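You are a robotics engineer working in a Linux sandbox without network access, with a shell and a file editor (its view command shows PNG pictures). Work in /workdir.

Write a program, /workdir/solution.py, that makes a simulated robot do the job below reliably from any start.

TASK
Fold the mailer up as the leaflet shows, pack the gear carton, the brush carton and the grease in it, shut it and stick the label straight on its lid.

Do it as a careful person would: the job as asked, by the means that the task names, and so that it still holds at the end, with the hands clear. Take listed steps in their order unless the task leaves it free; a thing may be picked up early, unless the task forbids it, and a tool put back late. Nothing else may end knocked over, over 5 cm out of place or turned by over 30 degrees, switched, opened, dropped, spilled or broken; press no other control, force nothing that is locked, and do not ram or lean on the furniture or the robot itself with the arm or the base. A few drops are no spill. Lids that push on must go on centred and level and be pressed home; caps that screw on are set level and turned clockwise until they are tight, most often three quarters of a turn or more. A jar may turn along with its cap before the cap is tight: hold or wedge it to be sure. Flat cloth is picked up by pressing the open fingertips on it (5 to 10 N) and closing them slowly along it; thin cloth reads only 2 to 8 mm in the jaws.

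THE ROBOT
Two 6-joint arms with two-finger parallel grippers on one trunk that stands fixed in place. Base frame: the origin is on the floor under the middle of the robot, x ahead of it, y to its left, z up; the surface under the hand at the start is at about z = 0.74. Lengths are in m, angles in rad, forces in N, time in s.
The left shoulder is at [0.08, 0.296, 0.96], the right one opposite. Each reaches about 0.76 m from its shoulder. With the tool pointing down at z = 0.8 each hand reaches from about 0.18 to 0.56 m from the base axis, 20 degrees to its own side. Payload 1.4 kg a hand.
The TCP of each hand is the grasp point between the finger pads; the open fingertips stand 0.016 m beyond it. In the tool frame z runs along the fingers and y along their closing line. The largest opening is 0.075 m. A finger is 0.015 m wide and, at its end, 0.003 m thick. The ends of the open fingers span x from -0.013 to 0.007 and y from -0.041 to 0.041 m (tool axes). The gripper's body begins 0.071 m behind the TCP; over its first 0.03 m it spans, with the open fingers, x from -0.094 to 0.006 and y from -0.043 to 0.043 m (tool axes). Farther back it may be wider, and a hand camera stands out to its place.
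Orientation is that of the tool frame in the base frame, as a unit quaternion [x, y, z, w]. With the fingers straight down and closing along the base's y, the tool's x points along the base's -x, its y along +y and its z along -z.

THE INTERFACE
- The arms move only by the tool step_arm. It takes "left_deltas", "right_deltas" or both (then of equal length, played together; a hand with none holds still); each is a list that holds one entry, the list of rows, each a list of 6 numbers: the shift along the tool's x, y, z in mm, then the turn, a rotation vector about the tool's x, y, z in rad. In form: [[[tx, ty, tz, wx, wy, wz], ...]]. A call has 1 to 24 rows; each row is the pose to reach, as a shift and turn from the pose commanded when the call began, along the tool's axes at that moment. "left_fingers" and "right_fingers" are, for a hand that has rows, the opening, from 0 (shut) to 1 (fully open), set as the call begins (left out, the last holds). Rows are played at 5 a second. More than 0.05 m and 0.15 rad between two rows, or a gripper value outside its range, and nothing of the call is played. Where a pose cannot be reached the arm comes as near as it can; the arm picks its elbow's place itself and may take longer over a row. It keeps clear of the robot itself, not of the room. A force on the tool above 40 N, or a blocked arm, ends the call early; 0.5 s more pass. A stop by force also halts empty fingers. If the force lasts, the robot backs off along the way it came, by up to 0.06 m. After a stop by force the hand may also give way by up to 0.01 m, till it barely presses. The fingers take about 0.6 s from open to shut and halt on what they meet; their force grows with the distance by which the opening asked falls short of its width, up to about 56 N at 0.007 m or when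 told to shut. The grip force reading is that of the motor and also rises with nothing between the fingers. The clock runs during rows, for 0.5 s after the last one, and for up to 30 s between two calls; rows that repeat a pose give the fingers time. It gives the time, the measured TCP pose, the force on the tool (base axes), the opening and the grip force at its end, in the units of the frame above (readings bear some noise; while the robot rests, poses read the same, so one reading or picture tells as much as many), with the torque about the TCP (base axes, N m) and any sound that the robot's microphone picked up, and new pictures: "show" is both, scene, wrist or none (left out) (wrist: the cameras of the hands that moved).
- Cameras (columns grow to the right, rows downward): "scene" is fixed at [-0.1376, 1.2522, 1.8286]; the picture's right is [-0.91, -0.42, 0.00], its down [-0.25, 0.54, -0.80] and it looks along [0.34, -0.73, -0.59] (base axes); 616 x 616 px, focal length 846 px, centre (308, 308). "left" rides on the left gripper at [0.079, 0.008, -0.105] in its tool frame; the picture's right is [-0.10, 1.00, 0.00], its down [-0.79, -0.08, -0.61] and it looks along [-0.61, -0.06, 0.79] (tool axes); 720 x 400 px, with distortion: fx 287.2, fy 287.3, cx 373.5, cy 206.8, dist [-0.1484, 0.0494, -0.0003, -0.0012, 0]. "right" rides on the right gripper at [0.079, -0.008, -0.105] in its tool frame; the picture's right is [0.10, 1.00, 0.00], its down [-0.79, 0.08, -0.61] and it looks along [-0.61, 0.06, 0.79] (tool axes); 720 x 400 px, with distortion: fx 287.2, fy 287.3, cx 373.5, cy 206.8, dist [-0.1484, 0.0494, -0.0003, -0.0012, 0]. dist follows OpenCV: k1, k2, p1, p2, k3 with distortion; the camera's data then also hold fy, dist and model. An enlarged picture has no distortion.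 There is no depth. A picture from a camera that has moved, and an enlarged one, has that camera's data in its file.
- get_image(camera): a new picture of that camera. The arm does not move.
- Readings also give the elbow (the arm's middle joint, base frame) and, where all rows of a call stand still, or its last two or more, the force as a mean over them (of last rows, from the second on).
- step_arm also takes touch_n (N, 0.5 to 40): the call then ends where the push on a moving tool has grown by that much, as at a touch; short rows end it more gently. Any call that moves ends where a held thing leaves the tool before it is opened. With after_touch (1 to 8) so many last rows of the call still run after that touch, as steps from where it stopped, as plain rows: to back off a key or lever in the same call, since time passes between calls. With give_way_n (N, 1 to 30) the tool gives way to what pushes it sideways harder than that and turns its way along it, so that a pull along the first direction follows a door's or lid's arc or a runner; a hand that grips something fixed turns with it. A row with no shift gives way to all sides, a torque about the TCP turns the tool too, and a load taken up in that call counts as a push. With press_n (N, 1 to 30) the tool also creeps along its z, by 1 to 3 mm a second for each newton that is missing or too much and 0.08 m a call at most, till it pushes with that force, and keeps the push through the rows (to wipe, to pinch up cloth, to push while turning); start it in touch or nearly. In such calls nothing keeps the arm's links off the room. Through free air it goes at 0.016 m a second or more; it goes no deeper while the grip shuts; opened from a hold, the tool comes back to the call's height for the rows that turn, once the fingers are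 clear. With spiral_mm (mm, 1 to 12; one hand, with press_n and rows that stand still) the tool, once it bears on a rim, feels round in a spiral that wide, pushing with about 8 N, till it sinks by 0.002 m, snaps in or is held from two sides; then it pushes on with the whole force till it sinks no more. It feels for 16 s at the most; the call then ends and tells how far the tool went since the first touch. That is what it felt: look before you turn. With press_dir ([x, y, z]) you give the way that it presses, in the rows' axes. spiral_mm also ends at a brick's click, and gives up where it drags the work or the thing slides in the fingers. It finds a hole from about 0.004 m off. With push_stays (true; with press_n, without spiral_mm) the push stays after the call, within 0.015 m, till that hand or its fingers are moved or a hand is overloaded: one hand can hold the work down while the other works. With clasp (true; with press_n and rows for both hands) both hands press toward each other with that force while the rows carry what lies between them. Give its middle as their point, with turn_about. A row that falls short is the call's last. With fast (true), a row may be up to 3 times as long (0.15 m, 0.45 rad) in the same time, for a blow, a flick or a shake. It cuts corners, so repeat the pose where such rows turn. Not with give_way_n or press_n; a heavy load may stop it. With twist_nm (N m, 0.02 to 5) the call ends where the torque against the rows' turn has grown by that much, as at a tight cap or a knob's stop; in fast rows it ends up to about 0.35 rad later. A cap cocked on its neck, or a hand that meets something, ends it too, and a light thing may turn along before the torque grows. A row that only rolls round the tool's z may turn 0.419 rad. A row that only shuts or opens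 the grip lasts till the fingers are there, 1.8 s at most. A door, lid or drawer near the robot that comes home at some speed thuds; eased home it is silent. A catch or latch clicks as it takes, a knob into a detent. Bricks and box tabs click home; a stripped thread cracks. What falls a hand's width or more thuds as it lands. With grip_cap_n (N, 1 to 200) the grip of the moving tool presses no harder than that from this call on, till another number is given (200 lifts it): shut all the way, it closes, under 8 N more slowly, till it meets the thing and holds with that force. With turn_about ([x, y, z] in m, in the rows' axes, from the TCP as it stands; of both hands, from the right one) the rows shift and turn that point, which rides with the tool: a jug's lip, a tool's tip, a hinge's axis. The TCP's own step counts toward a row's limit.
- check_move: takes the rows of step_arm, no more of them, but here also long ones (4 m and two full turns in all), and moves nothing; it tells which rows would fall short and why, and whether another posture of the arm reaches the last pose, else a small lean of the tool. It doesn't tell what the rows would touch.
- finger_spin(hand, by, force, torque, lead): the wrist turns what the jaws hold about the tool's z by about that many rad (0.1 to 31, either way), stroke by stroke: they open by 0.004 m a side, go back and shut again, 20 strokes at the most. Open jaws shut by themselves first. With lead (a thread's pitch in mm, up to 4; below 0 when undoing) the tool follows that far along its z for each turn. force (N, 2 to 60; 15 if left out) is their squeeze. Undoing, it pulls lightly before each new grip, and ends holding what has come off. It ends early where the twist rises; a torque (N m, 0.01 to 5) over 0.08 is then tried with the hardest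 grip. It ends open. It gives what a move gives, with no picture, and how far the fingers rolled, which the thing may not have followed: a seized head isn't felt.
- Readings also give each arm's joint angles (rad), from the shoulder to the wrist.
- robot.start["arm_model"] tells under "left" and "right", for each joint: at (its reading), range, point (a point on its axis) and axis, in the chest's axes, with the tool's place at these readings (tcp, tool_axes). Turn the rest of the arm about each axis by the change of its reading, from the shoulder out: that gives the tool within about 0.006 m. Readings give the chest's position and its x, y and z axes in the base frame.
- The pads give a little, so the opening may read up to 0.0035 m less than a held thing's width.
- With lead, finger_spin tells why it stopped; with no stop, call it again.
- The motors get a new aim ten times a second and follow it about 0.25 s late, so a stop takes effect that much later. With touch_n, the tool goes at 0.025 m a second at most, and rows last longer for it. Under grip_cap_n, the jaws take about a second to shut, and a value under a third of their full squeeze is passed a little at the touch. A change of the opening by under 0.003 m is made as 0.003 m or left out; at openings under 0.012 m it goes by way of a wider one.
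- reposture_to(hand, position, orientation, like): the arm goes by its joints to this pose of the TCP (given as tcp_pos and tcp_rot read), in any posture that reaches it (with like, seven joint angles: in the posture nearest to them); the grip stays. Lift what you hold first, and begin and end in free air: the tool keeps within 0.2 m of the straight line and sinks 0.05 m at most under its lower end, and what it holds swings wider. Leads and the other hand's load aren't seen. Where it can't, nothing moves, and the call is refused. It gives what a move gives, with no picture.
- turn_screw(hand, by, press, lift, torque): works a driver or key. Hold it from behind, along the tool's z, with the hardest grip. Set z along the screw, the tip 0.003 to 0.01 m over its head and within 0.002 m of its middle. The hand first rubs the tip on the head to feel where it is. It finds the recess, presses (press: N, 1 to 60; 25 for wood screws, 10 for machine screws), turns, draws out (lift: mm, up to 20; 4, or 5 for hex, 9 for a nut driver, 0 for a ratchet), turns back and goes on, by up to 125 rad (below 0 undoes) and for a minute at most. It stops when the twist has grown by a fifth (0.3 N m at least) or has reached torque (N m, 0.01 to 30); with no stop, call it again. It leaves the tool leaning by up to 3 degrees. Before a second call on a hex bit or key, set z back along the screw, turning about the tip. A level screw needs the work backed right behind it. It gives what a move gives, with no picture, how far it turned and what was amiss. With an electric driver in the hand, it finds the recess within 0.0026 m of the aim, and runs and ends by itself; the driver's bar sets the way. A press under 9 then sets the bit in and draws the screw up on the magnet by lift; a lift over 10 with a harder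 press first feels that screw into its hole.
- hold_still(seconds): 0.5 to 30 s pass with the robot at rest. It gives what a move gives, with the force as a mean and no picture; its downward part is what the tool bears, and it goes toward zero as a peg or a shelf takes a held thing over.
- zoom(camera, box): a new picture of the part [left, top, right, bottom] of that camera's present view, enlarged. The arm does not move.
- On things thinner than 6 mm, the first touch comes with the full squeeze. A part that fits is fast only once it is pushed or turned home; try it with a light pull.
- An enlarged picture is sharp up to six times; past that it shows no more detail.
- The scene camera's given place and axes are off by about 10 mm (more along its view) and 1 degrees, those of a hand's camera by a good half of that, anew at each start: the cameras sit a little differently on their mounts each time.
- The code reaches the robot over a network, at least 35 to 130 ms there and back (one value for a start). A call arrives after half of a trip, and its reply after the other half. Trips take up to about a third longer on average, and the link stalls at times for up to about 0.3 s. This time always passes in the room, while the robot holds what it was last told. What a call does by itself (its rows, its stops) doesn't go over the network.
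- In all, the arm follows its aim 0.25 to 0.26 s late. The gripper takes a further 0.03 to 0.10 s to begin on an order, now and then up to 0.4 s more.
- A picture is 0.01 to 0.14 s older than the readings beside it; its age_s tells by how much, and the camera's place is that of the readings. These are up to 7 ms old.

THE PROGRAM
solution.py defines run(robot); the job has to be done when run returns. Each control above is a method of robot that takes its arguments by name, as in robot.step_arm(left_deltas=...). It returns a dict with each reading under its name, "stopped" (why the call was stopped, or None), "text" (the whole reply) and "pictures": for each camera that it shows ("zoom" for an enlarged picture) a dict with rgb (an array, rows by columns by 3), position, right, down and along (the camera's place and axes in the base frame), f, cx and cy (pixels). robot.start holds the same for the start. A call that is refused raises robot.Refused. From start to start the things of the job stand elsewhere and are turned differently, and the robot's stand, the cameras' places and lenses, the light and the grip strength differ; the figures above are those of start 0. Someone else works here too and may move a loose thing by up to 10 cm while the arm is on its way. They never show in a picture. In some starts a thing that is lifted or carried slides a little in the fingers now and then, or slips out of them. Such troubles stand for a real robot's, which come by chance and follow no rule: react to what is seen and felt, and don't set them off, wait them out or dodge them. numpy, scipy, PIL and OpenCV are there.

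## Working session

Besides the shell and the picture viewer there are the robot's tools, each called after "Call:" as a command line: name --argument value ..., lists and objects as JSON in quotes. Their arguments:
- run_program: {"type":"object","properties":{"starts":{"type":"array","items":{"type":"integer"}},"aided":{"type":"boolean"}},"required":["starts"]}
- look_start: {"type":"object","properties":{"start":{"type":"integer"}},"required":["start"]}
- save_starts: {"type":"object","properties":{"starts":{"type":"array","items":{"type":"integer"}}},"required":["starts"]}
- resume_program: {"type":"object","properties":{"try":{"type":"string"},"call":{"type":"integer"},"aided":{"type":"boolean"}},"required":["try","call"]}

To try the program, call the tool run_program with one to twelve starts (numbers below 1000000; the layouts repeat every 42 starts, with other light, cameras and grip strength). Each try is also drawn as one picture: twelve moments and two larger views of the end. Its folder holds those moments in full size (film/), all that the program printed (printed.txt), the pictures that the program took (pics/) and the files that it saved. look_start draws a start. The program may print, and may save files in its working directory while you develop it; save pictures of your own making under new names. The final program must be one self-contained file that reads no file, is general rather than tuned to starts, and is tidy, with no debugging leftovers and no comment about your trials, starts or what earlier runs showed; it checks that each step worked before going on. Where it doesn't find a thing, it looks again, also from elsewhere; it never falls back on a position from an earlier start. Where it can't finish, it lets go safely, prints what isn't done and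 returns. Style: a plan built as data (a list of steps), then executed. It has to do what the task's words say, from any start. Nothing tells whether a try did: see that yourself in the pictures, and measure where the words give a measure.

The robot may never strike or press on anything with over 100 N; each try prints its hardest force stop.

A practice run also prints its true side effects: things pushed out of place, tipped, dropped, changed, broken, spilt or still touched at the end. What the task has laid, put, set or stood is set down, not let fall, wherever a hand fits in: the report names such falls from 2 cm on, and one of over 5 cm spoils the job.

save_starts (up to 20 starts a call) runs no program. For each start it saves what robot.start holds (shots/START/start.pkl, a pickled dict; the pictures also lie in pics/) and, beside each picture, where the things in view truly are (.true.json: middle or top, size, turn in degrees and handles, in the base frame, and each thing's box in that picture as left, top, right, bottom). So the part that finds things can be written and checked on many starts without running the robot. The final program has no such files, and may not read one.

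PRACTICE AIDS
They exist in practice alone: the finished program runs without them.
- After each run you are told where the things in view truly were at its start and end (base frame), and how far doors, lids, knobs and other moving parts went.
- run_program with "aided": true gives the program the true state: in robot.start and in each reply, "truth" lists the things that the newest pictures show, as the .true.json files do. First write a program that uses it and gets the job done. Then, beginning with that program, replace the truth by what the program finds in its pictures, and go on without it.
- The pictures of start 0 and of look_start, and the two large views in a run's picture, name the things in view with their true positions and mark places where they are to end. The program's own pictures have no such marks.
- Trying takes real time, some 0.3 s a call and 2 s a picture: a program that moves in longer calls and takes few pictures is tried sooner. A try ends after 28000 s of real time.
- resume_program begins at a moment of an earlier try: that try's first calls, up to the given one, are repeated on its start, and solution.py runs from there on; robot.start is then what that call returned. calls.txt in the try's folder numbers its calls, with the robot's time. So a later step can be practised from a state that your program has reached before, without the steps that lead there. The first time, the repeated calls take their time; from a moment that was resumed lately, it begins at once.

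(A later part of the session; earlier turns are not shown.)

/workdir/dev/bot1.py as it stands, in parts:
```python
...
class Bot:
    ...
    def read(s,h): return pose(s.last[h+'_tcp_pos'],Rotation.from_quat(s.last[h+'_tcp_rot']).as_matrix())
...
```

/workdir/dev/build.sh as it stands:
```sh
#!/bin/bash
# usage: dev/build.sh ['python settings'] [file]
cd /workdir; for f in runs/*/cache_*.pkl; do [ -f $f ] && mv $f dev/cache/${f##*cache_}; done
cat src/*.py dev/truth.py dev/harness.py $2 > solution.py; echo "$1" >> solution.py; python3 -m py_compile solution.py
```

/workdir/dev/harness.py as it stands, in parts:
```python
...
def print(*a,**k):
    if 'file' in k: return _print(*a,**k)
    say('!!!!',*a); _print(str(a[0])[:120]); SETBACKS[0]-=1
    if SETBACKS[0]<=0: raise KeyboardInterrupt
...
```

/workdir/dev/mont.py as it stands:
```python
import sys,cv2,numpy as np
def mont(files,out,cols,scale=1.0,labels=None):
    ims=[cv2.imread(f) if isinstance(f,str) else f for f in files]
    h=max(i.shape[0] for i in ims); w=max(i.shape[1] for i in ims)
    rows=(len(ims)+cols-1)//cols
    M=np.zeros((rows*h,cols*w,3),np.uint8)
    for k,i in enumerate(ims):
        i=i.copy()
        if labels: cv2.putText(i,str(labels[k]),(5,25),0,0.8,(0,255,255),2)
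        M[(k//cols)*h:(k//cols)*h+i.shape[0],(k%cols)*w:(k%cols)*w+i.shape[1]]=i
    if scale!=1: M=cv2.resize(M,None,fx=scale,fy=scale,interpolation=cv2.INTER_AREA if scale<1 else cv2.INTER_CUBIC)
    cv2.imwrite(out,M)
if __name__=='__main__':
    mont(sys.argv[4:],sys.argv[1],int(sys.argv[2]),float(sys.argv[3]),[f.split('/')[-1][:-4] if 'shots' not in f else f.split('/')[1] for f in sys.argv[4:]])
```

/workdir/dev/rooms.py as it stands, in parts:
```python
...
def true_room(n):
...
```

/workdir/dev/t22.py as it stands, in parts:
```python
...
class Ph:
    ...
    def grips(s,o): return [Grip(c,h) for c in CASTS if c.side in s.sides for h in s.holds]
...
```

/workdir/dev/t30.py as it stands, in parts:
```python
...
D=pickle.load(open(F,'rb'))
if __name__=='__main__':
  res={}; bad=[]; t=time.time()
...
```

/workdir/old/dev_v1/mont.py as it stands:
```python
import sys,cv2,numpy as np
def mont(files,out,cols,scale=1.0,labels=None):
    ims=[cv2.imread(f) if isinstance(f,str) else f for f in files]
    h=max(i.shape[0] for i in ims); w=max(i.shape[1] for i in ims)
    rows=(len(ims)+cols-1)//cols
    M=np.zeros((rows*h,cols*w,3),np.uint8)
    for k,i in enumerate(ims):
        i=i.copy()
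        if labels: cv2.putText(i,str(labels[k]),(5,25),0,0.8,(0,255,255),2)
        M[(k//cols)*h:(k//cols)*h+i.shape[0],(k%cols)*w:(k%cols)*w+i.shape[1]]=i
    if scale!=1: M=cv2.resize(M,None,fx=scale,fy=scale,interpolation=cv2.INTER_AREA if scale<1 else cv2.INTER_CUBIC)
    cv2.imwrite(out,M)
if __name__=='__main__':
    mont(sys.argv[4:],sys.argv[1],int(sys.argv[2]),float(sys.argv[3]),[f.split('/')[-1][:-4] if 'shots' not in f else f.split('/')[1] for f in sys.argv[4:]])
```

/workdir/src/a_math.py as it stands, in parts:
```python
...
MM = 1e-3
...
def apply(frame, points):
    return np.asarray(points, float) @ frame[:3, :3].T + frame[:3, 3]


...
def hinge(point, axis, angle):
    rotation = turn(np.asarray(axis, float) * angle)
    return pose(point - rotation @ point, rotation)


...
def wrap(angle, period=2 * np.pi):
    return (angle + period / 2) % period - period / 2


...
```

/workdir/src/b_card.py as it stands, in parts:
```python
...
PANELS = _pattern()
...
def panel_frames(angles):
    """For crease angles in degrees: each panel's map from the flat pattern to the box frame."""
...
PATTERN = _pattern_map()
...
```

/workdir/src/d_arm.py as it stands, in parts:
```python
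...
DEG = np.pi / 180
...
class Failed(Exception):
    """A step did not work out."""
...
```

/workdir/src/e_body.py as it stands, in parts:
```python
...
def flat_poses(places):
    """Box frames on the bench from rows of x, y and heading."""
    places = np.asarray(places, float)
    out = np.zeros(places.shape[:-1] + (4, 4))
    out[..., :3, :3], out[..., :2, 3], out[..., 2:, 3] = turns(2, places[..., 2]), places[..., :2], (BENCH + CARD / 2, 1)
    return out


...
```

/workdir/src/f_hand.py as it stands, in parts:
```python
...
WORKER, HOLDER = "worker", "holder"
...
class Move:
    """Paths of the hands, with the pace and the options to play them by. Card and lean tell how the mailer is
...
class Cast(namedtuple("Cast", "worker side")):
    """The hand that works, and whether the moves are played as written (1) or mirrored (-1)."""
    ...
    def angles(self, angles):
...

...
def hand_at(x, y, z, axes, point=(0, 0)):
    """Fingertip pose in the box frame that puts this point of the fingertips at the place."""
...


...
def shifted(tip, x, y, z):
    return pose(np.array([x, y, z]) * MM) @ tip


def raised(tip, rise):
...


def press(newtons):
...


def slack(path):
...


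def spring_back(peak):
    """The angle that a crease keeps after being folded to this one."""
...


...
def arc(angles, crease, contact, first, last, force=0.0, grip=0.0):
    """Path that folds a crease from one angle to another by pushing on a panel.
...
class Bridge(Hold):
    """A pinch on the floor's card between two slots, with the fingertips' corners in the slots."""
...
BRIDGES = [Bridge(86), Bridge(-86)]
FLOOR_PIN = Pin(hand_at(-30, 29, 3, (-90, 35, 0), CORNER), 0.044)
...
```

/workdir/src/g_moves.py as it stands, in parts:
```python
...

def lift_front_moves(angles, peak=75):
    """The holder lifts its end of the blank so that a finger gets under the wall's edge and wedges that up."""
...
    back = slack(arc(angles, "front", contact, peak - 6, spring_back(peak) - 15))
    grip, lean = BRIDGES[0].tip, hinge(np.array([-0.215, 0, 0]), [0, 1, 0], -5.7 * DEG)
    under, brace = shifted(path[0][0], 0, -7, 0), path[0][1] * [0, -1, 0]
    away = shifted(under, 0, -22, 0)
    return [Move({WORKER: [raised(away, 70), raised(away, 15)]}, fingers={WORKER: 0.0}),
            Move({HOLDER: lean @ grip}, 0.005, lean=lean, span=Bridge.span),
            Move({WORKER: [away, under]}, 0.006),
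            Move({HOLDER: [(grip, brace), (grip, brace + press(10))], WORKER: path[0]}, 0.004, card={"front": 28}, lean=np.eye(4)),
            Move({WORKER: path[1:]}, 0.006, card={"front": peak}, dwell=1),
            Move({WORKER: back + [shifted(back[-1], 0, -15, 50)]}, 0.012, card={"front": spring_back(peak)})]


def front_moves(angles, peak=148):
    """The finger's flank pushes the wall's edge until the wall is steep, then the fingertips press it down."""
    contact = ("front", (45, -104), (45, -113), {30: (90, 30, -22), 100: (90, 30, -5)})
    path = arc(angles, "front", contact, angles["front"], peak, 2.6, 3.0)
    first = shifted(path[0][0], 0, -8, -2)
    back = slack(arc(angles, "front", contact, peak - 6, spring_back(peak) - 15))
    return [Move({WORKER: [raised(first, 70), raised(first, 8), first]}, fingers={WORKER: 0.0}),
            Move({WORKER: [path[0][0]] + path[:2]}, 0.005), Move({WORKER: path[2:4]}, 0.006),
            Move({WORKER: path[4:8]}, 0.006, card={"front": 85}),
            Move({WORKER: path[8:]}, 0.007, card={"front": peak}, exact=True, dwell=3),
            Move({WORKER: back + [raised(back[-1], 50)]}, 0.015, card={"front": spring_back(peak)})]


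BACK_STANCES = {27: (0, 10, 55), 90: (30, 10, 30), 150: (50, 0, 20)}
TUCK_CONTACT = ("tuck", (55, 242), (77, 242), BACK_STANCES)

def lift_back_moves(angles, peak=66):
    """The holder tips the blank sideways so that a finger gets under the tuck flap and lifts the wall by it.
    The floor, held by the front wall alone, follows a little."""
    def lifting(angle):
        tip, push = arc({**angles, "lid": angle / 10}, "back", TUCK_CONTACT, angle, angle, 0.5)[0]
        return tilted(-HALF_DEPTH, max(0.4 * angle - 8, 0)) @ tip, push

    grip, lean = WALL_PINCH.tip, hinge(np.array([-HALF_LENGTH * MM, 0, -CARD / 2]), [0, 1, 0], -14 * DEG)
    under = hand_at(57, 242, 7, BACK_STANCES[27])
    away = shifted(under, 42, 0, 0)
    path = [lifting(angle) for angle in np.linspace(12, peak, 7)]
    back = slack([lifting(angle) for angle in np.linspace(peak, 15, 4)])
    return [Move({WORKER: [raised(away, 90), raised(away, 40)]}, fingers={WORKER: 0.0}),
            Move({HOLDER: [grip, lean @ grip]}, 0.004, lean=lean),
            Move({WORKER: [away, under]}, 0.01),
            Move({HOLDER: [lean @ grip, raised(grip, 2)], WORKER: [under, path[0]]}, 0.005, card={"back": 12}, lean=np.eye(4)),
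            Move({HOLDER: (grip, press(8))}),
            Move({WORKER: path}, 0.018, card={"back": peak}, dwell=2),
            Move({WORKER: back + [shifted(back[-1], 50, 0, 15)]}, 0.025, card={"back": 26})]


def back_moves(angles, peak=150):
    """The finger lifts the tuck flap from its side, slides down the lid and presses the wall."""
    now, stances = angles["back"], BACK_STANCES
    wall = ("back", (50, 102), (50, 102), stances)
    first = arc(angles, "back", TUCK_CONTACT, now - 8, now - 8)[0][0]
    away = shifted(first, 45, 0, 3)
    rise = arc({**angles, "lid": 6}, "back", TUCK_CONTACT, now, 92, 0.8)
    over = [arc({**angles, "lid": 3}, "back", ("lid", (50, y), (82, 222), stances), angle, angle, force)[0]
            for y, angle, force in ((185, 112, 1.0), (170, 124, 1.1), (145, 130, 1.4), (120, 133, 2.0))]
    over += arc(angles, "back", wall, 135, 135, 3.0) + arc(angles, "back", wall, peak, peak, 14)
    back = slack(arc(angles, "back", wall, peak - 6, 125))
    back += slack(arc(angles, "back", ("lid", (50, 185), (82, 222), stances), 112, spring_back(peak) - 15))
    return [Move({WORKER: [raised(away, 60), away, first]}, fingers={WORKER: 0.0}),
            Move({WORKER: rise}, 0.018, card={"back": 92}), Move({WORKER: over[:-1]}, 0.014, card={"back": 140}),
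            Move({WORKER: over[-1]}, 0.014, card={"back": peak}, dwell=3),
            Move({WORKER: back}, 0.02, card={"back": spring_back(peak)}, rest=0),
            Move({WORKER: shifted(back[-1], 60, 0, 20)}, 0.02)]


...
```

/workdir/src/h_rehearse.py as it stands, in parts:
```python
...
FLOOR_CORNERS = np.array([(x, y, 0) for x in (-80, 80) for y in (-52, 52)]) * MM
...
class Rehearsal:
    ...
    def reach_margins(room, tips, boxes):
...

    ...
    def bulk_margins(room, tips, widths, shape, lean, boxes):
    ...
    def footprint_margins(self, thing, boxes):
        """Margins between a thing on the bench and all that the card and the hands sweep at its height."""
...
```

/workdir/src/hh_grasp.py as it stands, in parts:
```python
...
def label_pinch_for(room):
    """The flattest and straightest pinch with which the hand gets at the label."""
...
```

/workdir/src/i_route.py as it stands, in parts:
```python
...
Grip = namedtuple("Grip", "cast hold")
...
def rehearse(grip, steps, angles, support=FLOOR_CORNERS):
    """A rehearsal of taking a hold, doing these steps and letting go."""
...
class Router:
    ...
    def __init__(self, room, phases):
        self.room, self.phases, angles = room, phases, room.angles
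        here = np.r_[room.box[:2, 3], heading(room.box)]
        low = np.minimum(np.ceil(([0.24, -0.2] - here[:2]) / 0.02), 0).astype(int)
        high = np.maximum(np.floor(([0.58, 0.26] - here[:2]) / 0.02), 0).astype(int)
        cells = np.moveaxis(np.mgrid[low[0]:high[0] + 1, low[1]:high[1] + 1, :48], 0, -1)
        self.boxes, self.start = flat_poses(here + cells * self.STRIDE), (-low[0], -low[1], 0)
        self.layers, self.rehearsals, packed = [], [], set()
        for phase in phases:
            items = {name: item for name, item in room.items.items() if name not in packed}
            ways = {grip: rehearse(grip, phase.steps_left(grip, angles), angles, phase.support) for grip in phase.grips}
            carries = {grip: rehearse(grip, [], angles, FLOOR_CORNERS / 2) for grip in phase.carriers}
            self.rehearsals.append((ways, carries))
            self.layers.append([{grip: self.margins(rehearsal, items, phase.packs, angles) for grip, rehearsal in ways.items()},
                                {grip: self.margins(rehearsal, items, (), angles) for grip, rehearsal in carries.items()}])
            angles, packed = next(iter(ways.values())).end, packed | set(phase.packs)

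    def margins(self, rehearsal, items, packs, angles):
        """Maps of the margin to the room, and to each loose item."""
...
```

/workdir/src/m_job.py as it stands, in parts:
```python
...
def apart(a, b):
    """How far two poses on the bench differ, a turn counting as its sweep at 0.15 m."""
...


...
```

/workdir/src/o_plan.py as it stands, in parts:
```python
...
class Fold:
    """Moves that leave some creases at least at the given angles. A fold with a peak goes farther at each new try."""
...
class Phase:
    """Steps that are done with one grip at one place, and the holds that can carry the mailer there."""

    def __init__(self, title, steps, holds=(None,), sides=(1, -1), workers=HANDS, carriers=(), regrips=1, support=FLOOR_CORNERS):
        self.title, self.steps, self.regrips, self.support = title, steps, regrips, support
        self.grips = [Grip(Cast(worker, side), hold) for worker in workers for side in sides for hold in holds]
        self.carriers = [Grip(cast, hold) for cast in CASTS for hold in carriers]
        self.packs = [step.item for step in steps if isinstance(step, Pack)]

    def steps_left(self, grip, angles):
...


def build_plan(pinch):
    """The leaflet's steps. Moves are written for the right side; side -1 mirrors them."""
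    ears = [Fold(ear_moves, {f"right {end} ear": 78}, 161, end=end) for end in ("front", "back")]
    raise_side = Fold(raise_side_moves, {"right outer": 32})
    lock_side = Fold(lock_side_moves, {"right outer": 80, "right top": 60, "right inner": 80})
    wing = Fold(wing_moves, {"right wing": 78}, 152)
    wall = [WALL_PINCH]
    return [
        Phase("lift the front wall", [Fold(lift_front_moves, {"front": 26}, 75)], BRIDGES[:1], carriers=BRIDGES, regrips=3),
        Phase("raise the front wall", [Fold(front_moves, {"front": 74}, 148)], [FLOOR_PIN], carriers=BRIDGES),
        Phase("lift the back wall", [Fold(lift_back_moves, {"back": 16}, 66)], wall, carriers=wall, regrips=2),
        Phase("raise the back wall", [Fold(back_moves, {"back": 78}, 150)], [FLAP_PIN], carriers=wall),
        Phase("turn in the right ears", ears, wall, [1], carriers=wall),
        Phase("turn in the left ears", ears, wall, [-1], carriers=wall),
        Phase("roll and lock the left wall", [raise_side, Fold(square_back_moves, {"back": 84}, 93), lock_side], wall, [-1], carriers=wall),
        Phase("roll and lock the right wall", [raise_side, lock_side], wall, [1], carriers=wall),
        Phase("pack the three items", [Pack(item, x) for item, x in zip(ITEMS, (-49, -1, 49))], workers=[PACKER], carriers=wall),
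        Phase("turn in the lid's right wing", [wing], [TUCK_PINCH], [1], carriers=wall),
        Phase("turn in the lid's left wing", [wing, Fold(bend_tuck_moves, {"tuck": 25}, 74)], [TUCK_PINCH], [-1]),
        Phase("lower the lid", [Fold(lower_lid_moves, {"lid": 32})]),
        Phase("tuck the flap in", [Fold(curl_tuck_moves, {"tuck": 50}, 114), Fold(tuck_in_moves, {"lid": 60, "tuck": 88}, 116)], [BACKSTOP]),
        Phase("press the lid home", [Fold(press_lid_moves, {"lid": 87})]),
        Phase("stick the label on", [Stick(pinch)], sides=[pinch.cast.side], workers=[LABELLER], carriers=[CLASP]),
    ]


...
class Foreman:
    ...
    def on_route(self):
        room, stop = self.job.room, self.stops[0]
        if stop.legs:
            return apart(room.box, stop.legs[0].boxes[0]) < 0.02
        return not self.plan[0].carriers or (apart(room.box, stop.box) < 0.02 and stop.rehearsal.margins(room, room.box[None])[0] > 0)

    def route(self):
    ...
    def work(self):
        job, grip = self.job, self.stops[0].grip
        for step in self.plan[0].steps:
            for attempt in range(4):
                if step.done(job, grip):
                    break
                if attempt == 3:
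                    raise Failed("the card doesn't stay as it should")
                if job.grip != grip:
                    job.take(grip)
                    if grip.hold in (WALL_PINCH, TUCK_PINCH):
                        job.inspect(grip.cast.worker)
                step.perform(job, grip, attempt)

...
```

View /workdir/v/m.png

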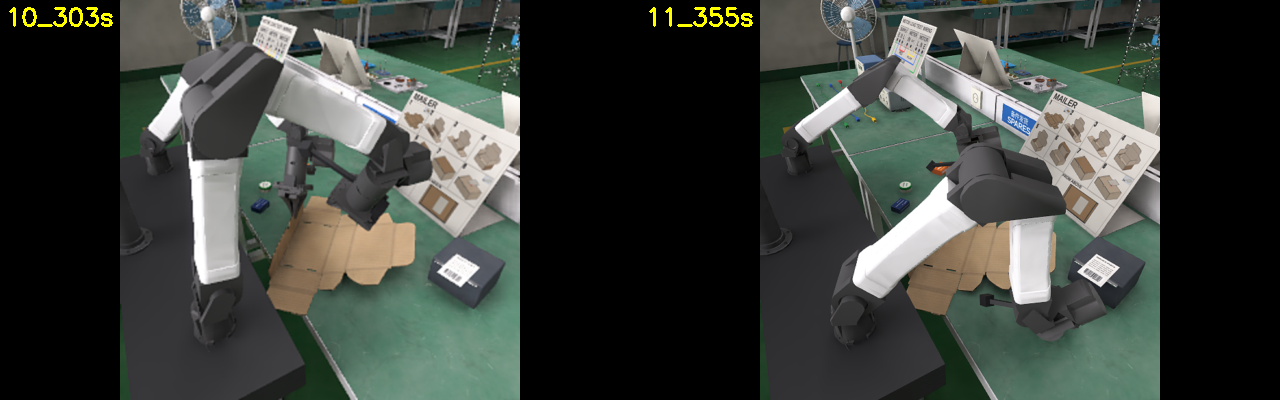

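```bash
cd /workdir; python3 - <<'EOF'
def sub(path,a,b):
    s=open(path).read(); assert s.count(a)==1,(path,a,s.count(a)); open(path,'w').write(s.replace(a,b))
p='src/g_moves.py'
s=open(p).read()
a=s.index('def lift_front_moves'); b=s.index('def front_moves')
s=s[:a]+'''def over_finger(under, away, then):
    """The holder lifts its end of the blank, a finger goes under it, and the floor is pressed on the bench again."""
    grip, lean = BRIDGES[0].tip, hinge(np.array([-0.215, 0, 0]), [0, 1, 0], -5.7 * DEG)
    brace = then[1] * [-1, -1, 0]
    return [Move({WORKER: [raised(away, 80), raised(away, 25)]}, fingers={WORKER: 0.0}), Move({HOLDER: grip}, rest=0),
            Move({HOLDER: lean @ grip}, 0.005, lean=lean, span=Bridge.span),
            Move({WORKER: [away, under]}, 0.007),
            Move({HOLDER: [(grip, brace), (grip, brace + press(11))], WORKER: then}, 0.004, lean=np.eye(4))]


def lift_front_moves(angles, peak=78):
    """The finger wedges the wall up by its edge, in two strokes since a fresh crease is stiff."""
    contact = ("front", (62, -104), (62, -113), {0: (90, 25, -38)})
    path = arc(angles, "front", contact, 28, peak, 3.0, 2.0)
    back = slack(arc(angles, "front", contact, peak - 6, spring_back(peak) - 15))
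    under = shifted(path[0][0], 0, -7, 0)
    return over_finger(under, shifted(under, 0, -22, 0), path[0]) \\
        + [Move({WORKER: path[1:]}, 0.006, card={"front": 40}, dwell=1), Move({WORKER: slack(path[::-1])}, 0.01),
           Move({WORKER: path}, 0.006, card={"front": peak}, dwell=1),
           Move({WORKER: back + [shifted(back[-1], 0, -15, 50)]}, 0.012, card={"front": spring_back(peak)})]


'''+s[b:]
a=s.index('def lift_back_moves'); b=s.index('def back_moves')
s=s[:a]+'''def lifting_tuck(angles, last):
    """Path that swings the back wall up by the tuck flap, with a push that keeps the finger under the flap."""
    return [(tip, push + [-0.7, 0, 0]) for tip, push in arc({**angles, "lid": 9}, "back", TUCK_CONTACT, angles["back"], last, 1.2)]


def lift_back_moves(angles, peak=88):
    under = hand_at(62, 242, 6, BACK_STANCES[27])
    back = slack(arc(angles, "back", TUCK_CONTACT, peak, spring_back(peak) - 14))
    return over_finger(under, shifted(under, 38, 0, 0), (under, np.array([-0.7, 0, 0.5]))) \\
        + [Move({WORKER: lifting_tuck({**angles, "back": 4}, peak)}, 0.014, card={"back": peak}, dwell=1),
           Move({WORKER: back + [shifted(back[-1], 50, 0, 15)]}, 0.025, card={"back": spring_back(peak)})]


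'''+s[b:]
open(p,'w').write(s)
sub(p,'rise = arc({**angles, "lid": 6}, "back", TUCK_CONTACT, now, 92, 0.8)','rise = lifting_tuck(angles, 90)')
p='src/o_plan.py'
sub(p,'{"front": 26}, 75)','{"front": 26}, 78)')
sub(p,'''        Phase("raise the front wall", [Fold(front_moves, {"front": 74}, 148)], [FLOOR_PIN], carriers=BRIDGES),
        Phase("lift the back wall", [Fold(lift_back_moves, {"back": 16}, 66)], wall, carriers=wall, regrips=2),
''','''        Phase("lift the back wall", [Fold(lift_back_moves, {"back": 28}, 88)], BRIDGES[:1], carriers=BRIDGES, regrips=2),
        Phase("raise the front wall", [Fold(front_moves, {"front": 74}, 148)], [FLOOR_PIN], carriers=BRIDGES),
''')
sub(p,'''        return not self.plan[0].carriers or (apart(room.box, stop.box) < 0.02 and stop.rehearsal.margins(room, room.box[None])[0] > 0)
''','''        return not self.plan[0].carriers or (apart(room.box, stop.box) < 0.025 and self.margin() > 0.002)

    def margin(self):
        """The room for the rest of this phase, with the mailer as it now lies."""
        room, grip = self.job.room, self.stops[0].grip
        rehearsal = rehearse(grip, self.plan[0].steps_left(grip, room.angles), room.angles)
        return min([rehearsal.margins(room, room.box[None])[0]]
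                   + [rehearsal.footprint_margins(item, room.box[None])[0] + 0.004 for item in room.items.values()])
''')
sub(p,'''                    raise Failed("the card doesn't stay as it should")
''','''                    raise Failed("the card doesn't stay as it should")
                if attempt and self.plan[0].carriers and self.margin() < 0:
                    raise Failed("the hands have no room here")
''')
sub(p,"carriers=(), regrips=1, support=FLOOR_CORNERS):\n        self.title, self.steps, self.regrips, self.support = title, steps, regrips, support","carriers=(), regrips=1):\n        self.title, self.steps, self.regrips = title, steps, regrips")
sub('src/i_route.py',"angles, phase.support) for grip","angles) for grip")
EOF
dev/build.sh "CACHE=True; SETBACKS=[1]; REAL_LIMIT=1500; STOP_AT='turn in the right ears'"
```

```text
(no output)
```

Call:
run_program --starts '[1,4]' --aided true

```text
start 1: the program ran to its end; ended at 9 s after 3 calls; force stops 0; side effects: none; picture: runs/068_start1/film.png
truly, at the start (base frame, m): mailer middle [0.366, -0.053, 0.741], turned -121.0 degrees; gear carton middle [0.502, 0.267, 0.75], turned 29.0 degrees; mailer inside top [0.37, -0.055, 0.743], turned -121.0 degrees; brush carton middle [0.294, 0.13, 0.749], turned -148.0 degrees; grease middle [0.346, 0.217, 0.75], turned -118.0 degrees; label middle [0.562, -0.386, 0.815], turned -77.0 degrees; mailer left front ear middle [0.353, 0.089, 0.741], turned to -0.0 degrees (shut 90.0, open 0.0); mailer left inner wall middle [0.462, 0.108, 0.741], turned to 0.0 degrees (shut 90.0, open 0.0); mailer left wall top middle [0.445, 0.08, 0.741], turned to 0.0 degrees (shut 90.0, open 0.0); mailer left outer wall middle [0.429, 0.053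, 0.741], turned to -0.0 degrees (shut 90.0, open 0.0); mailer right outer wall middle [0.304, -0.158, 0.741], turned to -0.0 degrees (shut 90.0, open 0.0); mailer right front ear middle [0.235, -0.108, 0.741], turned to -0.0 degrees (shut 90.0, open 0.0); mailer right wall top middle [0.287, -0.186, 0.741], turned to 0.0 degrees (shut 90.0, open 0.0); mailer front wall middle [0.293, -0.009, 0.741], turned to 0.0 degrees (shut 90.0, open 0.0); mailer right back ear middle [0.38, -0.194, 0.741], turned to 0.0 degrees (shut 90.0, open 0.0); mailer right inner wall middle [0.271, -0.213, 0.741], turned to 0.0 degrees (shut 90.0, open 0.0)
truly, at the end (base frame, m): mailer middle [0.366, -0.053, 0.741], turned -121.0 degrees; gear carton middle [0.502, 0.267, 0.75], turned 29.0 degrees; mailer inside top [0.37, -0.055, 0.743], turned -121.0 degrees; brush carton middle [0.294, 0.13, 0.749], turned -148.0 degrees; grease middle [0.346, 0.217, 0.75], turned -118.0 degrees; label middle [0.562, -0.386, 0.815], turned -77.0 degrees
truly, parts that move: mailer left front ear turns from 90 (shut) to 0 (open) degrees: -0 at the start, -0 to -0 on the way, -0 at the end; mailer left inner wall turns from 90 (shut) to 0 (open) degrees: 0 at the start, 0 to 0 on the way, 0 at the end; mailer left wall top turns from 90 (shut) to 0 (open) degrees: 0 at the start, 0 to 0 on the way, 0 at the end; mailer left outer wall turns from 90 (shut) to 0 (open) degrees: -0 at the start, -0 to -0 on the way, -0 at the end; mailer right outer wall turns from 90 (shut) to 0 (open) degrees: -0 at the start, -0 to -0 on the way, -0 at the end; mailer right front ear turns from 90 (shut) to 0 (open) degrees: -0 at the start, -0 to -0 on the way, -0 at the end; mailer right wall top turns from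 90 (shut) to 0 (open) degrees: 0 at the start, 0 to 0 on the way, 0 at the end; mailer front wall turns from 90 (shut) to 0 (open) degrees: 0 at the start, 0 to 0 on the way, 0 at the end
Setback at 'lift the front wall': the hands find no place at which to fold the mailer

start 4: the program ran to its end; ended at 7 s after 3 calls; force stops 0; side effects: none; picture: runs/068_start4/film.png
truly, at the start (base frame, m): mailer middle [0.416, 0.016, 0.741], turned -72.0 degrees; gear carton middle [0.557, 0.276, 0.75], turned 141.0 degrees; mailer inside top [0.42, 0.017, 0.743], turned -72.0 degrees; brush carton middle [0.581, 0.367, 0.749], turned -48.0 degrees; grease middle [0.452, 0.273, 0.75], turned 166.0 degrees; label middle [0.575, -0.308, 0.815], turned -72.0 degrees; mailer front wall middle [0.335, -0.011, 0.741], turned to 0.0 degrees (shut 90.0, open 0.0); mailer right front ear middle [0.372, -0.12, 0.741], turned to -0.0 degrees (shut 90.0, open 0.0); mailer left front ear middle [0.301, 0.099, 0.741], turned to -0.0 degrees (shut 90.0, open 0.0); mailer right outer wall middle [0.455, -0.101, 0.741], turned to -0.0 degrees (shut 90.0, open 0.0); mailer right wall top middle [0.465, -0.132, 0.741], turned to 0.0 degrees (shut 90.0, open 0.0); mailer left outer wall middle [0.378, 0.132, 0.741], turned to -0.0 degrees (shut 90.0, open 0.0); mailer right inner wall middle [0.475, -0.162, 0.741], turned to 0.0 degrees (shut 90.0, open 0.0); mailer left wall top middle [0.368, 0.163, 0.741], turned to 0.0 degrees (shut 90.0, open 0.0); mailer back wall middle [0.498, 0.042, 0.741], turned to -0.0 degrees (shut 90.0, open 0.0); mailer right back ear middle [0.532, -0.067, 0.741], turned to 0.0 degrees (shut 90.0, open 0.0)
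truly, at the end (base frame, m): mailer middle [0.416, 0.016, 0.741], turned -72.0 degrees; gear carton middle [0.557, 0.276, 0.75], turned 141.0 degrees; mailer inside top [0.42, 0.017, 0.743], turned -72.0 degrees; brush carton middle [0.581, 0.367, 0.749], turned -48.0 degrees; grease middle [0.452, 0.273, 0.75], turned 166.0 degrees; label middle [0.575, -0.308, 0.815], turned -72.0 degrees
truly, parts that move: mailer front wall turns from 90 (shut) to 0 (open) degrees: 0 at the start, 0 to 0 on the way, 0 at the end; mailer right front ear turns from 90 (shut) to 0 (open) degrees: -0 at the start, -0 to -0 on the way, -0 at the end; mailer left front ear turns from 90 (shut) to 0 (open) degrees: -0 at the start, -0 to -0 on the way, -0 at the end; mailer right outer wall turns from 90 (shut) to 0 (open) degrees: -0 at the start, -0 to -0 on the way, -0 at the end; mailer right wall top turns from 90 (shut) to 0 (open) degrees: 0 at the start, 0 to 0 on the way, 0 at the end; mailer left outer wall turns from 90 (shut) to 0 (open) degrees: -0 at the start, -0 to -0 on the way, -0 at the end; mailer right inner wall turns from 90 (shut) to 0 (open) degrees: 0 at the start, 0 to 0 on the way, 0 at the end; mailer left wall top turns from 90 (shut) to 0 (open) degrees: 0 at the start, 0 to 0 on the way, 0 at the end
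Setback at 'lift the front wall': the hands find no place at which to fold the mailer
```

```bash
cd /workdir; for s in 1 4; do echo == $s; sed -n 3,9p runs/068_start$s/log.txt; sed -n '/do lift_front/,$p' runs/068_start$s/log.txt | grep -v "^        " | grep -E "front=|back=|do |!!|>>|##|carry|take" | cut -c1-120 | head -60; done
```

```text
== 1
## lift the front wall | call 3 t 9 pics 1 cpu 1 real 7
!!!! Setback at 'lift the front wall': the hands find no place at which to fold the mailer
## end call 3 t 9 pics 1 cpu 27 real 33
== 4
## lift the front wall | call 3 t 7 pics 1 cpu 1 real 6
!!!! Setback at 'lift the front wall': the hands find no place at which to fold the mailer
## end call 3 t 7 pics 1 cpu 23 real 28
```

```bash
cd /workdir; cat dev/lib.py dev/rooms.py; sed -n 1,41p dev/dry.py; sed -n 1,32p src/e_body.py
```

```text
import os; os.environ['OMP_NUM_THREADS']='1'; os.environ['OPENBLAS_NUM_THREADS']='1'
import json,pickle,glob,sys
sys.path.insert(0,'/workdir/dev')
from mont import mont
for f in sorted(glob.glob('/workdir/src/*.py')): exec(compile(open(f).read(),f,'exec'))
exec(open('/workdir/dev/truth.py').read())
exec(open('/workdir/dev/lib.py').read()); import time
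LEAF=pickle.load(open('/workdir/dev/leaf.pkl','rb'))
SIZES={'gear carton':(0.056,0.04,0.02),'brush carton':(0.05,0.034,0.018),'grease':(0.042,0.042,0.02)}
def true_room(n):
    st=pickle.load(open(f'/workdir/shots/{n}/start.pkl','rb')); th=true_things(n); room=Room({h:Arm(h,st) for h in HANDS}); a,d,lo,hi,cnt,ea,ex=LEAF[n%42]
    if n%42==13: a,d=-2*DEG,0.655
    room.edge=ex if cnt>100 else 0.19 if d>0.63 else 0.14
    room.leaflet=Thing(flat_pose(0,0,a,BENCH)@pose([d+0.075,0.03,0]),(0.15,0.56,0.3))
    T=lambda t:flat_pose(*t['centre'][:2],t['yaw']*DEG,BENCH)
    room.items={k:Thing(T(th[k]),s) for k,s in SIZES.items()}
    l=th['label']; label=T(l)@pose([0,-0.04,0.0752]); room.feeder=Thing(T(l)@pose([0,0.0425,0]),(0.12,0.118,0.075))
    if 'label feeder' in th: assert np.abs(room.feeder.frame[:2,3]-th['label feeder']['centre'][:2]).max()<0.003,n
    return room,true_box(th),label
"""kinematic dry run: python3 dev/dry.py START"""
import os,sys; os.environ['OMP_NUM_THREADS']='1'; os.environ['OPENBLAS_NUM_THREADS']='1'
N=int(sys.argv[1]); os.makedirs(f'/tmp/dry/{N}',exist_ok=True); os.chdir(f'/tmp/dry/{N}')
if os.path.exists('log.txt'): os.remove('log.txt')
exec(open('/workdir/dev/rooms.py').read())
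exec(compile(open('/workdir/dev/harness.py').read(),'harness','exec'))
ROOM,BLANK,LABEL=true_room(N)
class Fake:
    class Refused(Exception): pass
    def __init__(s,n):
        s.start=pickle.load(open(f'/workdir/shots/{n}/start.pkl','rb'))
        s.r={k:v for k,v in s.start.items() if k!='pictures'}; s.r['text']=''; s.r['pictures']={}; s.r['stopped']=None
        s.arms={h:Arm(h,s.start) for h in HANDS}; s.T={h:a.read for h,a in s.arms.items()}; s.q={h:a.q for h,a in s.arms.items()}
    def step_arm(s,**k):
        for h in s.T:
            if h+'_deltas' in k:
                rows=np.array(k[h+'_deltas'][0]); assert len(rows)<=24; T0=s.T[h]
                for d in rows:
                    T=T0@nudge(d*[1e-3,1e-3,1e-3,1,1,1]); e=twist(inverse(s.T[h])@T)
                    assert np.linalg.norm(e[:3])<0.05 and np.linalg.norm(e[3:])<0.15,e
                    s.T[h]=T; s.q[h],m=s.arms[h].chain.solve(T,s.q[h])
                    if m<0.02: say('   joint margin',h,m)
                a=JOB.rig.arms[h]; T=a.chain.forward(a.q_aim)[0]
                s.r[h+'_tcp_pos']=T[:3,3].tolist(); s.r[h+'_tcp_rot']=Rotation.from_matrix(T[:3,:3]).as_quat().tolist(); s.r[h+'_joint angles']=np.insert(a.q_aim,2,0).tolist()
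                if h+'_fingers' in k: s.r[h+'_gripper_width']=k[h+'_fingers']*0.075
        s.r['t']+=len(rows)*0.2+0.6
        return dict(s.r)
    def hold_still(s,seconds): s.r['t']+=seconds; return dict(s.r)
    def get_image(s,camera): return dict(text='',pictures={camera:s.start['pictures'][camera]})
    def zoom(s,camera,box): return dict(text='',pictures={'zoom':s.start['pictures'][camera]})
DRY=1
def _get_ready(job):
    global JOB; JOB=job; r=job.room; r.box=BLANK; r.edge,r.leaflet,r.items,r.feeder,r.label=ROOM.edge,ROOM.leaflet,dict(ROOM.items),ROOM.feeder,LABEL
    for h in HANDS: job.park(h)
Job.notice=lambda j,n,v:True
Job.verify=lambda *a:None; Job.feel=lambda *a:np.eye(4)
def cp(job,item): job.look_at(PACKER,apply(job.room.box,_cuboid(160,100,20)),0.2,0.3); job.packed.add(item)
Job.check_packed=cp
Job.study_label=lambda j:None
if len(sys.argv)>2: exec(sys.argv[2])
run(Fake(N))


# ---------------------------------------------------------------- the arms' bulk, for many postures at once
# Link axes are those of the level posture: x along the link, y to the left, z up. Balls are (x, y, z, radius) in mm.

LEVEL = np.array([0, 0, np.pi / 2, 0, np.pi / 2, 0])
LEAST_ELBOW = 0.55
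LEVEL_TOOL = np.array([[0.0, 0, 1], [0, 1, 0], [-1, 0, 0]])
FOREARM = np.array([(0, y, 0, 42) for y in (-12, 12)] + [(x, 0, 60, 42) for x in (30, 80, 130)]
                   + [(175, 0, 60, 40), (210, 0, 60, 36)] + [(245, y, 60, 35) for y in (-12, 12)]) * MM
WRIST = np.array([(35, 0, 40, 28), (74, 0, 50, 31), (74, 0, 75, 31), (74, 0, 0, 33)]) * MM
PALM = np.array([(-44, 0, z, 32) for z in (-130, -157)]
                + [(x, y, -100, 17) for x in (-82, -56, -30, -4) for y in (-31, 0, 31)]
                + [(82, 0, -122, 22), (20, 0, -133, 10), (45, 0, -133, 10)]) * MM
FINGER = np.array([(0, 0, -4, 4), (-10, 0, -14, 5), (3, 0, -14, 5), (-26, 2, -30, 7), (-12, 2, -30, 7), (2, 2, -30, 7),
                   (-42, 5, -48, 10), (-20, 5, -48, 10), (0, 5, -48, 10),
                   (-82, 10, -72, 14), (-56, 10, -70, 14), (-30, 10, -70, 14), (-4, 10, -70, 14)]) * MM
UPPER_ARM = np.array([(0, 0, z, 40) for z in np.linspace(-40, 220, 6)]) * MM
ARM_BALLS = len(FOREARM) + len(WRIST)


def turns(axis, angles):
    """Rotation matrices about one of the three axes."""
    out = np.zeros(np.shape(angles) + (3, 3))
    i, j = (axis + 1) % 3, (axis + 2) % 3
    out[..., axis, axis] = 1
    out[..., i, i] = out[..., j, j] = np.cos(angles)
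    out[..., j, i] = np.sin(angles)
    out[..., i, j] = -out[..., j, i]
    return out
```

```bash
cd /workdir; cat > dev/feas.py <<'EOF'
"""python3 dev/feas.py START 'title prefix' : feasible cells per grip, and the limiting tests"""
exec(open('/workdir/dev/rooms.py').read())
def setup(n):
    room,blank,label=true_room(n); room.box=blank; room.label=label; return room
def grid():
    cells=np.moveaxis(np.mgrid[0.26:0.52:0.02,-0.2:0.25:0.02,-np.pi:np.pi:7.5*DEG],0,-1); return cells.reshape(-1,3),flat_poses(cells).reshape(-1,4,4)
def report(room,grip,steps,angles,why=True):
    cells,boxes=grid(); r=rehearse(grip,steps,angles); m=r.margins(room,boxes); k=m.argmax()
    text=f'{grip.cast} {type(grip.hold).__name__}: {(m>0).sum()} {(m>0.012).sum()} cells, best {m[k]*1e3:.0f} at {cells[k,0]:.2f} {cells[k,1]:.2f} {wrap(cells[k,2]+np.pi/2)/DEG:.0f}'
    if why and m[k]<0.015:
        reach=np.min([r.reach_margins(room,s[0],boxes) for s in r.shots],0); ok=np.flatnonzero(reach>0); text+=f' | reach ok {len(ok)}'
        if len(ok):
            b=np.array([r.bulk_margins(room,*s,boxes[ok]) for s in r.shots]); j=b.min(0).argmax(); i=b[:,j].argmin()
            text+=f' bulk best {b[i,j]*1e3:.0f} shot {i}/{len(r.shots)} '+str({h:(t[:3,3]*1e3).round() .tolist() for h,t in r.shots[i][0].items()})+str({k:round(v) for k,v in r.shots[i][2].items() if v})
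    print(text); return r.end
if __name__=='__main__':
    room=setup(int(sys.argv[1])); angles=room.angles
    for ph in build_plan(label_pinch_for(room)):
        if any(ph.title.startswith(t) for t in sys.argv[2:]):
            print(ph.title)
            for g in ph.grips: report(room,g,ph.steps,angles)
        angles=rehearse(ph.grips[0],ph.steps,angles).end
EOF
python3 dev/feas.py 1 lift raise
```

```text
lift the front wall
Cast(worker='left', side=1) Bridge: 354 28 cells, best 20 at 0.34 0.06 -150
Cast(worker='left', side=-1) Bridge: 146 35 cells, best 41 at 0.40 -0.04 -38
Cast(worker='right', side=1) Bridge: 401 222 cells, best 50 at 0.38 0.24 52
Cast(worker='right', side=-1) Bridge: 363 28 cells, best 20 at 0.34 -0.06 150
lift the back wall
Cast(worker='left', side=1) Bridge: 0 0 cells, best -0 at 0.36 -0.10 -172 | reach ok 1214 bulk best -17 shot 4/27 {'right': [92.0, 0.0, 2.0], 'left': [100.0, 242.0, 30.0]}{'front': 42}
Cast(worker='left', side=-1) Bridge: 0 0 cells, best -0 at 0.38 -0.16 45 | reach ok 1318 bulk best 7 shot 17/27 {'right': [-92.0, 0.0, 2.0], 'left': [-55.0, 51.0, 185.0]}{'front': 42, 'back': 88}
Cast(worker='right', side=1) Bridge: 0 0 cells, best -0 at 0.40 -0.10 -7 | reach ok 1371 bulk best 7 shot 17/27 {'left': [92.0, 0.0, 2.0], 'right': [55.0, 51.0, 185.0]}{'front': 42, 'back': 88}
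Cast(worker='right', side=-1) Bridge: 0 0 cells, best -0 at 0.40 -0.10 172 | reach ok 1364 bulk best -14 shot 4/27 {'left': [-92.0, 0.0, 2.0], 'right': [-100.0, 242.0, 30.0]}{'front': 42}
raise the front wall
Cast(worker='left', side=1) Pin: 733 523 cells, best 45 at 0.34 -0.06 -172
Cast(worker='left', side=-1) Pin: 1144 893 cells, best 45 at 0.38 -0.20 -30
Cast(worker='right', side=1) Pin: 1264 1003 cells, best 45 at 0.38 -0.02 30
Cast(worker='right', side=-1) Pin: 699 508 cells, best 45 at 0.34 0.06 172
raise the back wall
Cast(worker='left', side=1) Pin: 0 0 cells, best -0 at 0.46 -0.06 135 | reach ok 0
Cast(worker='left', side=-1) Pin: 770 584 cells, best 38 at 0.38 -0.12 52
Cast(worker='right', side=1) Pin: 851 679 cells, best 38 at 0.36 -0.02 -15
Cast(worker='right', side=-1) Pin: 0 0 cells, best -0 at 0.38 0.22 105 | reach ok 0
```

```bash
cd /workdir; cat > /tmp/f1.py <<'EOF'
__name__='x'
exec(open('/workdir/dev/feas.py').read())
for n in (1,4):
  room=setup(n); angles={**room.angles,'front':42}
  for peak in (55,65,75,82):
    print(n,peak)
    for c in (Cast('left',-1),Cast('right',1)): report(room,Grip(c,BRIDGES[0]),[Fold(lift_back_moves,{},peak)],angles)
EOF
python3 /tmp/f1.py
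```

```text
1 55
Cast(worker='left', side=-1) Bridge: 725 547 cells, best 28 at 0.32 -0.18 7
Cast(worker='right', side=1) Bridge: 555 363 cells, best 28 at 0.32 -0.02 0
1 65
Cast(worker='left', side=-1) Bridge: 718 538 cells, best 28 at 0.32 -0.14 7
Cast(worker='right', side=1) Bridge: 547 358 cells, best 28 at 0.32 -0.02 0
1 75
Cast(worker='left', side=-1) Bridge: 152 35 cells, best 24 at 0.32 0.12 0
Cast(worker='right', side=1) Bridge: 77 15 cells, best 20 at 0.30 -0.04 0
1 82
Cast(worker='left', side=-1) Bridge: 14 0 cells, best 9 at 0.30 0.10 -7 | reach ok 1315 bulk best 24 shot 16/25 {'right': [-92.0, 0.0, 2.0], 'left': [-63.0, 70.0, 185.0]}{'front': 42, 'back': 82}
Cast(worker='right', side=1) Bridge: 6 0 cells, best 7 at 0.30 -0.08 7 | reach ok 1372 bulk best 22 shot 16/25 {'left': [92.0, 0.0, 2.0], 'right': [63.0, 70.0, 185.0]}{'front': 42, 'back': 82}
4 55
Cast(worker='left', side=-1) Bridge: 331 192 cells, best 28 at 0.38 -0.12 15
Cast(worker='right', side=1) Bridge: 160 65 cells, best 28 at 0.38 0.14 -15
4 65
Cast(worker='left', side=-1) Bridge: 329 190 cells, best 28 at 0.38 -0.04 15
Cast(worker='right', side=1) Bridge: 156 64 cells, best 28 at 0.42 0.16 -22
4 75
Cast(worker='left', side=-1) Bridge: 38 1 cells, best 13 at 0.36 0.12 7 | reach ok 1308 bulk best 28 shot 6/23 {'right': [-90.0, 0.0, 33.0], 'left': [-62.0, 242.0, 5.0]}{'front': 42}
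Cast(worker='right', side=1) Bridge: 4 0 cells, best 9 at 0.34 0.04 0 | reach ok 1370 bulk best 28 shot 6/23 {'left': [90.0, 0.0, 33.0], 'right': [62.0, 242.0, 5.0]}{'front': 42}
4 82
Cast(worker='left', side=-1) Bridge: 0 0 cells, best -0 at 0.38 -0.16 45 | reach ok 1315 bulk best 24 shot 16/25 {'right': [-92.0, 0.0, 2.0], 'left': [-63.0, 70.0, 185.0]}{'front': 42, 'back': 82}
Cast(worker='right', side=1) Bridge: 0 0 cells, best -0 at 0.42 -0.04 -68 | reach ok 1376 bulk best 18 shot 16/25 {'left': [92.0, 0.0, 2.0], 'right': [63.0, 70.0, 185.0]}{'front': 42, 'back': 82}
```

```bash
cd /workdir; cat > /tmp/f2.py <<'EOF'
exec(open('/workdir/dev/lib.py').read())
def com(angles):
    fr=panel_frames(angles); tot=np.zeros(3); n=0
    for k,name in enumerate(PANELS):
        y,x=np.nonzero(PATTERN==k); p=np.c_[x-299.5,y-299.5,0*x]*MM; tot+=apply(fr[name],p).sum(0); n+=len(p)
    return tot/n*1e3
for f in (0,35,84):
    print(f,[ (b,round(com({'front':f,'back':b})[1],1)) for b in (0,13,20,25,30,35,40,45,50,60)])
EOF
python3 /tmp/f2.py; grep -n "tilt" runs/059_start0/log.txt | head -20 | cut -c1-140
```

```text
0 [(0, np.float64(56.4)), (13, np.float64(55.3)), (20, np.float64(53.8)), (25, np.float64(52.3)), (30, np.float64(50.6)), (35, np.float64(48.6)), (40, np.float64(46.3)), (45, np.float64(43.7)), (50, np.float64(40.9)), (60, np.float64(34.8))]
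35 [(0, np.float64(57.1)), (13, np.float64(56.0)), (20, np.float64(54.5)), (25, np.float64(53.0)), (30, np.float64(51.3)), (35, np.float64(49.3)), (40, np.float64(47.0)), (45, np.float64(44.4)), (50, np.float64(41.6)), (60, np.float64(35.5))]
84 [(0, np.float64(59.8)), (13, np.float64(58.7)), (20, np.float64(57.2)), (25, np.float64(55.8)), (30, np.float64(54.0)), (35, np.float64(52.0)), (40, np.float64(49.7)), (45, np.float64(47.1)), (50, np.float64(44.4)), (60, np.float64(38.2))]
82:     . 154 R [-73 -80 4] m[-3 2 -1] F[-0 0 -0] w33.9  box[-17.4 -8.5 52.7] tilt 1
83:     . 155 R [-92 -3 4] m[0 3 -1] F[0 0 -0] w33.9  box[-1.3 -3.9 0.1] tilt 1
95:     . 179 L [91 5 26] m[1 -0 -1] F[1 -1 -2] w34.1 back=17 lid=3 box[-0.8 2.9 0.2] tilt 20
96:     . 180 L [91 16 43] m[0 1 -2] F[1 -0 -2] w34.1 back=38 box[-0.1 13.1 0.5] tilt 41
97:     . 181 L [92 32 55] m[0 1 -2] F[0 -0 -2] w34.1 back=59 box[0.2 28.5 0.7] tilt 62
99:     . 184 L [91 -4 24] m[1 -1 -1] F[0 1 -2] w34.1 front=15 box[-1.2 -3.1 0.9] tilt 18
100:     . 185 L [92 -14 43] m[0 -1 -4] F[1 1 -3] w34.1 front=32 box[-1.1 -11.9 0.7] tilt 37
101:     . 186 L [92 -28 55] m[0 -2 -4] F[0 -0 -2] w34.1 front=53 box[-0.9 -26.1 0.7] tilt 57
102:     . 188 L [92 -1 5] m[-0 1 -1] F[0 0 -0] w34.1 front=27 box[0.4 -3.1 0.3] tilt 1
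176:     . 304 L [-57 45 184] m[2 -0 2] F[-0 -1 1] w0.0 ro=2 lid=8 box[0.5 -0.4 -0.1] tilt 3
236:     . 409 R [52 -36 83] m[-1 0 -1] F[-0 -0 -0] w2.6 front=78 box[-2.1 6.6 0.4] tilt 24
237:     . 410 L [-199 -27 6] m[1 1 1] F[1 0 -0] w0.0  box[-1.7 6.7 0.3] tilt 24
238:     . 411 R [52 -48 41] m[-1 -5 -2] F[-0 -0 -1] w2.6 li=4 front=88 lt=5 lo=8 box[2.0 9.8 -1.3] tilt 2
239:     . 411 L [-203 -14 13] m[-2 4 -1] F[1 1 -0] w0.0  box[2.0 9.8 -1.3] tilt 2
246:     . 424 L [-119 50 123] m[2 1 1] F[1 -1 -0] w0.0 lw=5 front=92 box[-0.4 -0.7 0.2] tilt 2
287:     . 485 L [-51 -31 79] m[2 2 1] F[0 0 1] w2.4  box[1.0 7.0 0.4] tilt 24
288:     . 486 R [200 -31 2] m[-2 5 5] F[-1 1 0] w0.0  box[1.1 8.2 0.4] tilt 24
291:     . 488 L [-55 -52 35] m[7 -2 2] F[1 -0 -9] w2.6  box[-6.0 7.1 2.2] tilt 1
333:     . 546 R [206 -13 33] m[2 3 1] F[0 0 0] w52.6 front=91 rt=7 ri=10 ro=40 box[-2.2 1.6 0.2] tilt 10
334:     . 547 R [118 -11 90] m[2 1 -2] F[-1 1 -1] w52.4 ro=78 box[-3.4 2.1 0.6] tilt 9
```

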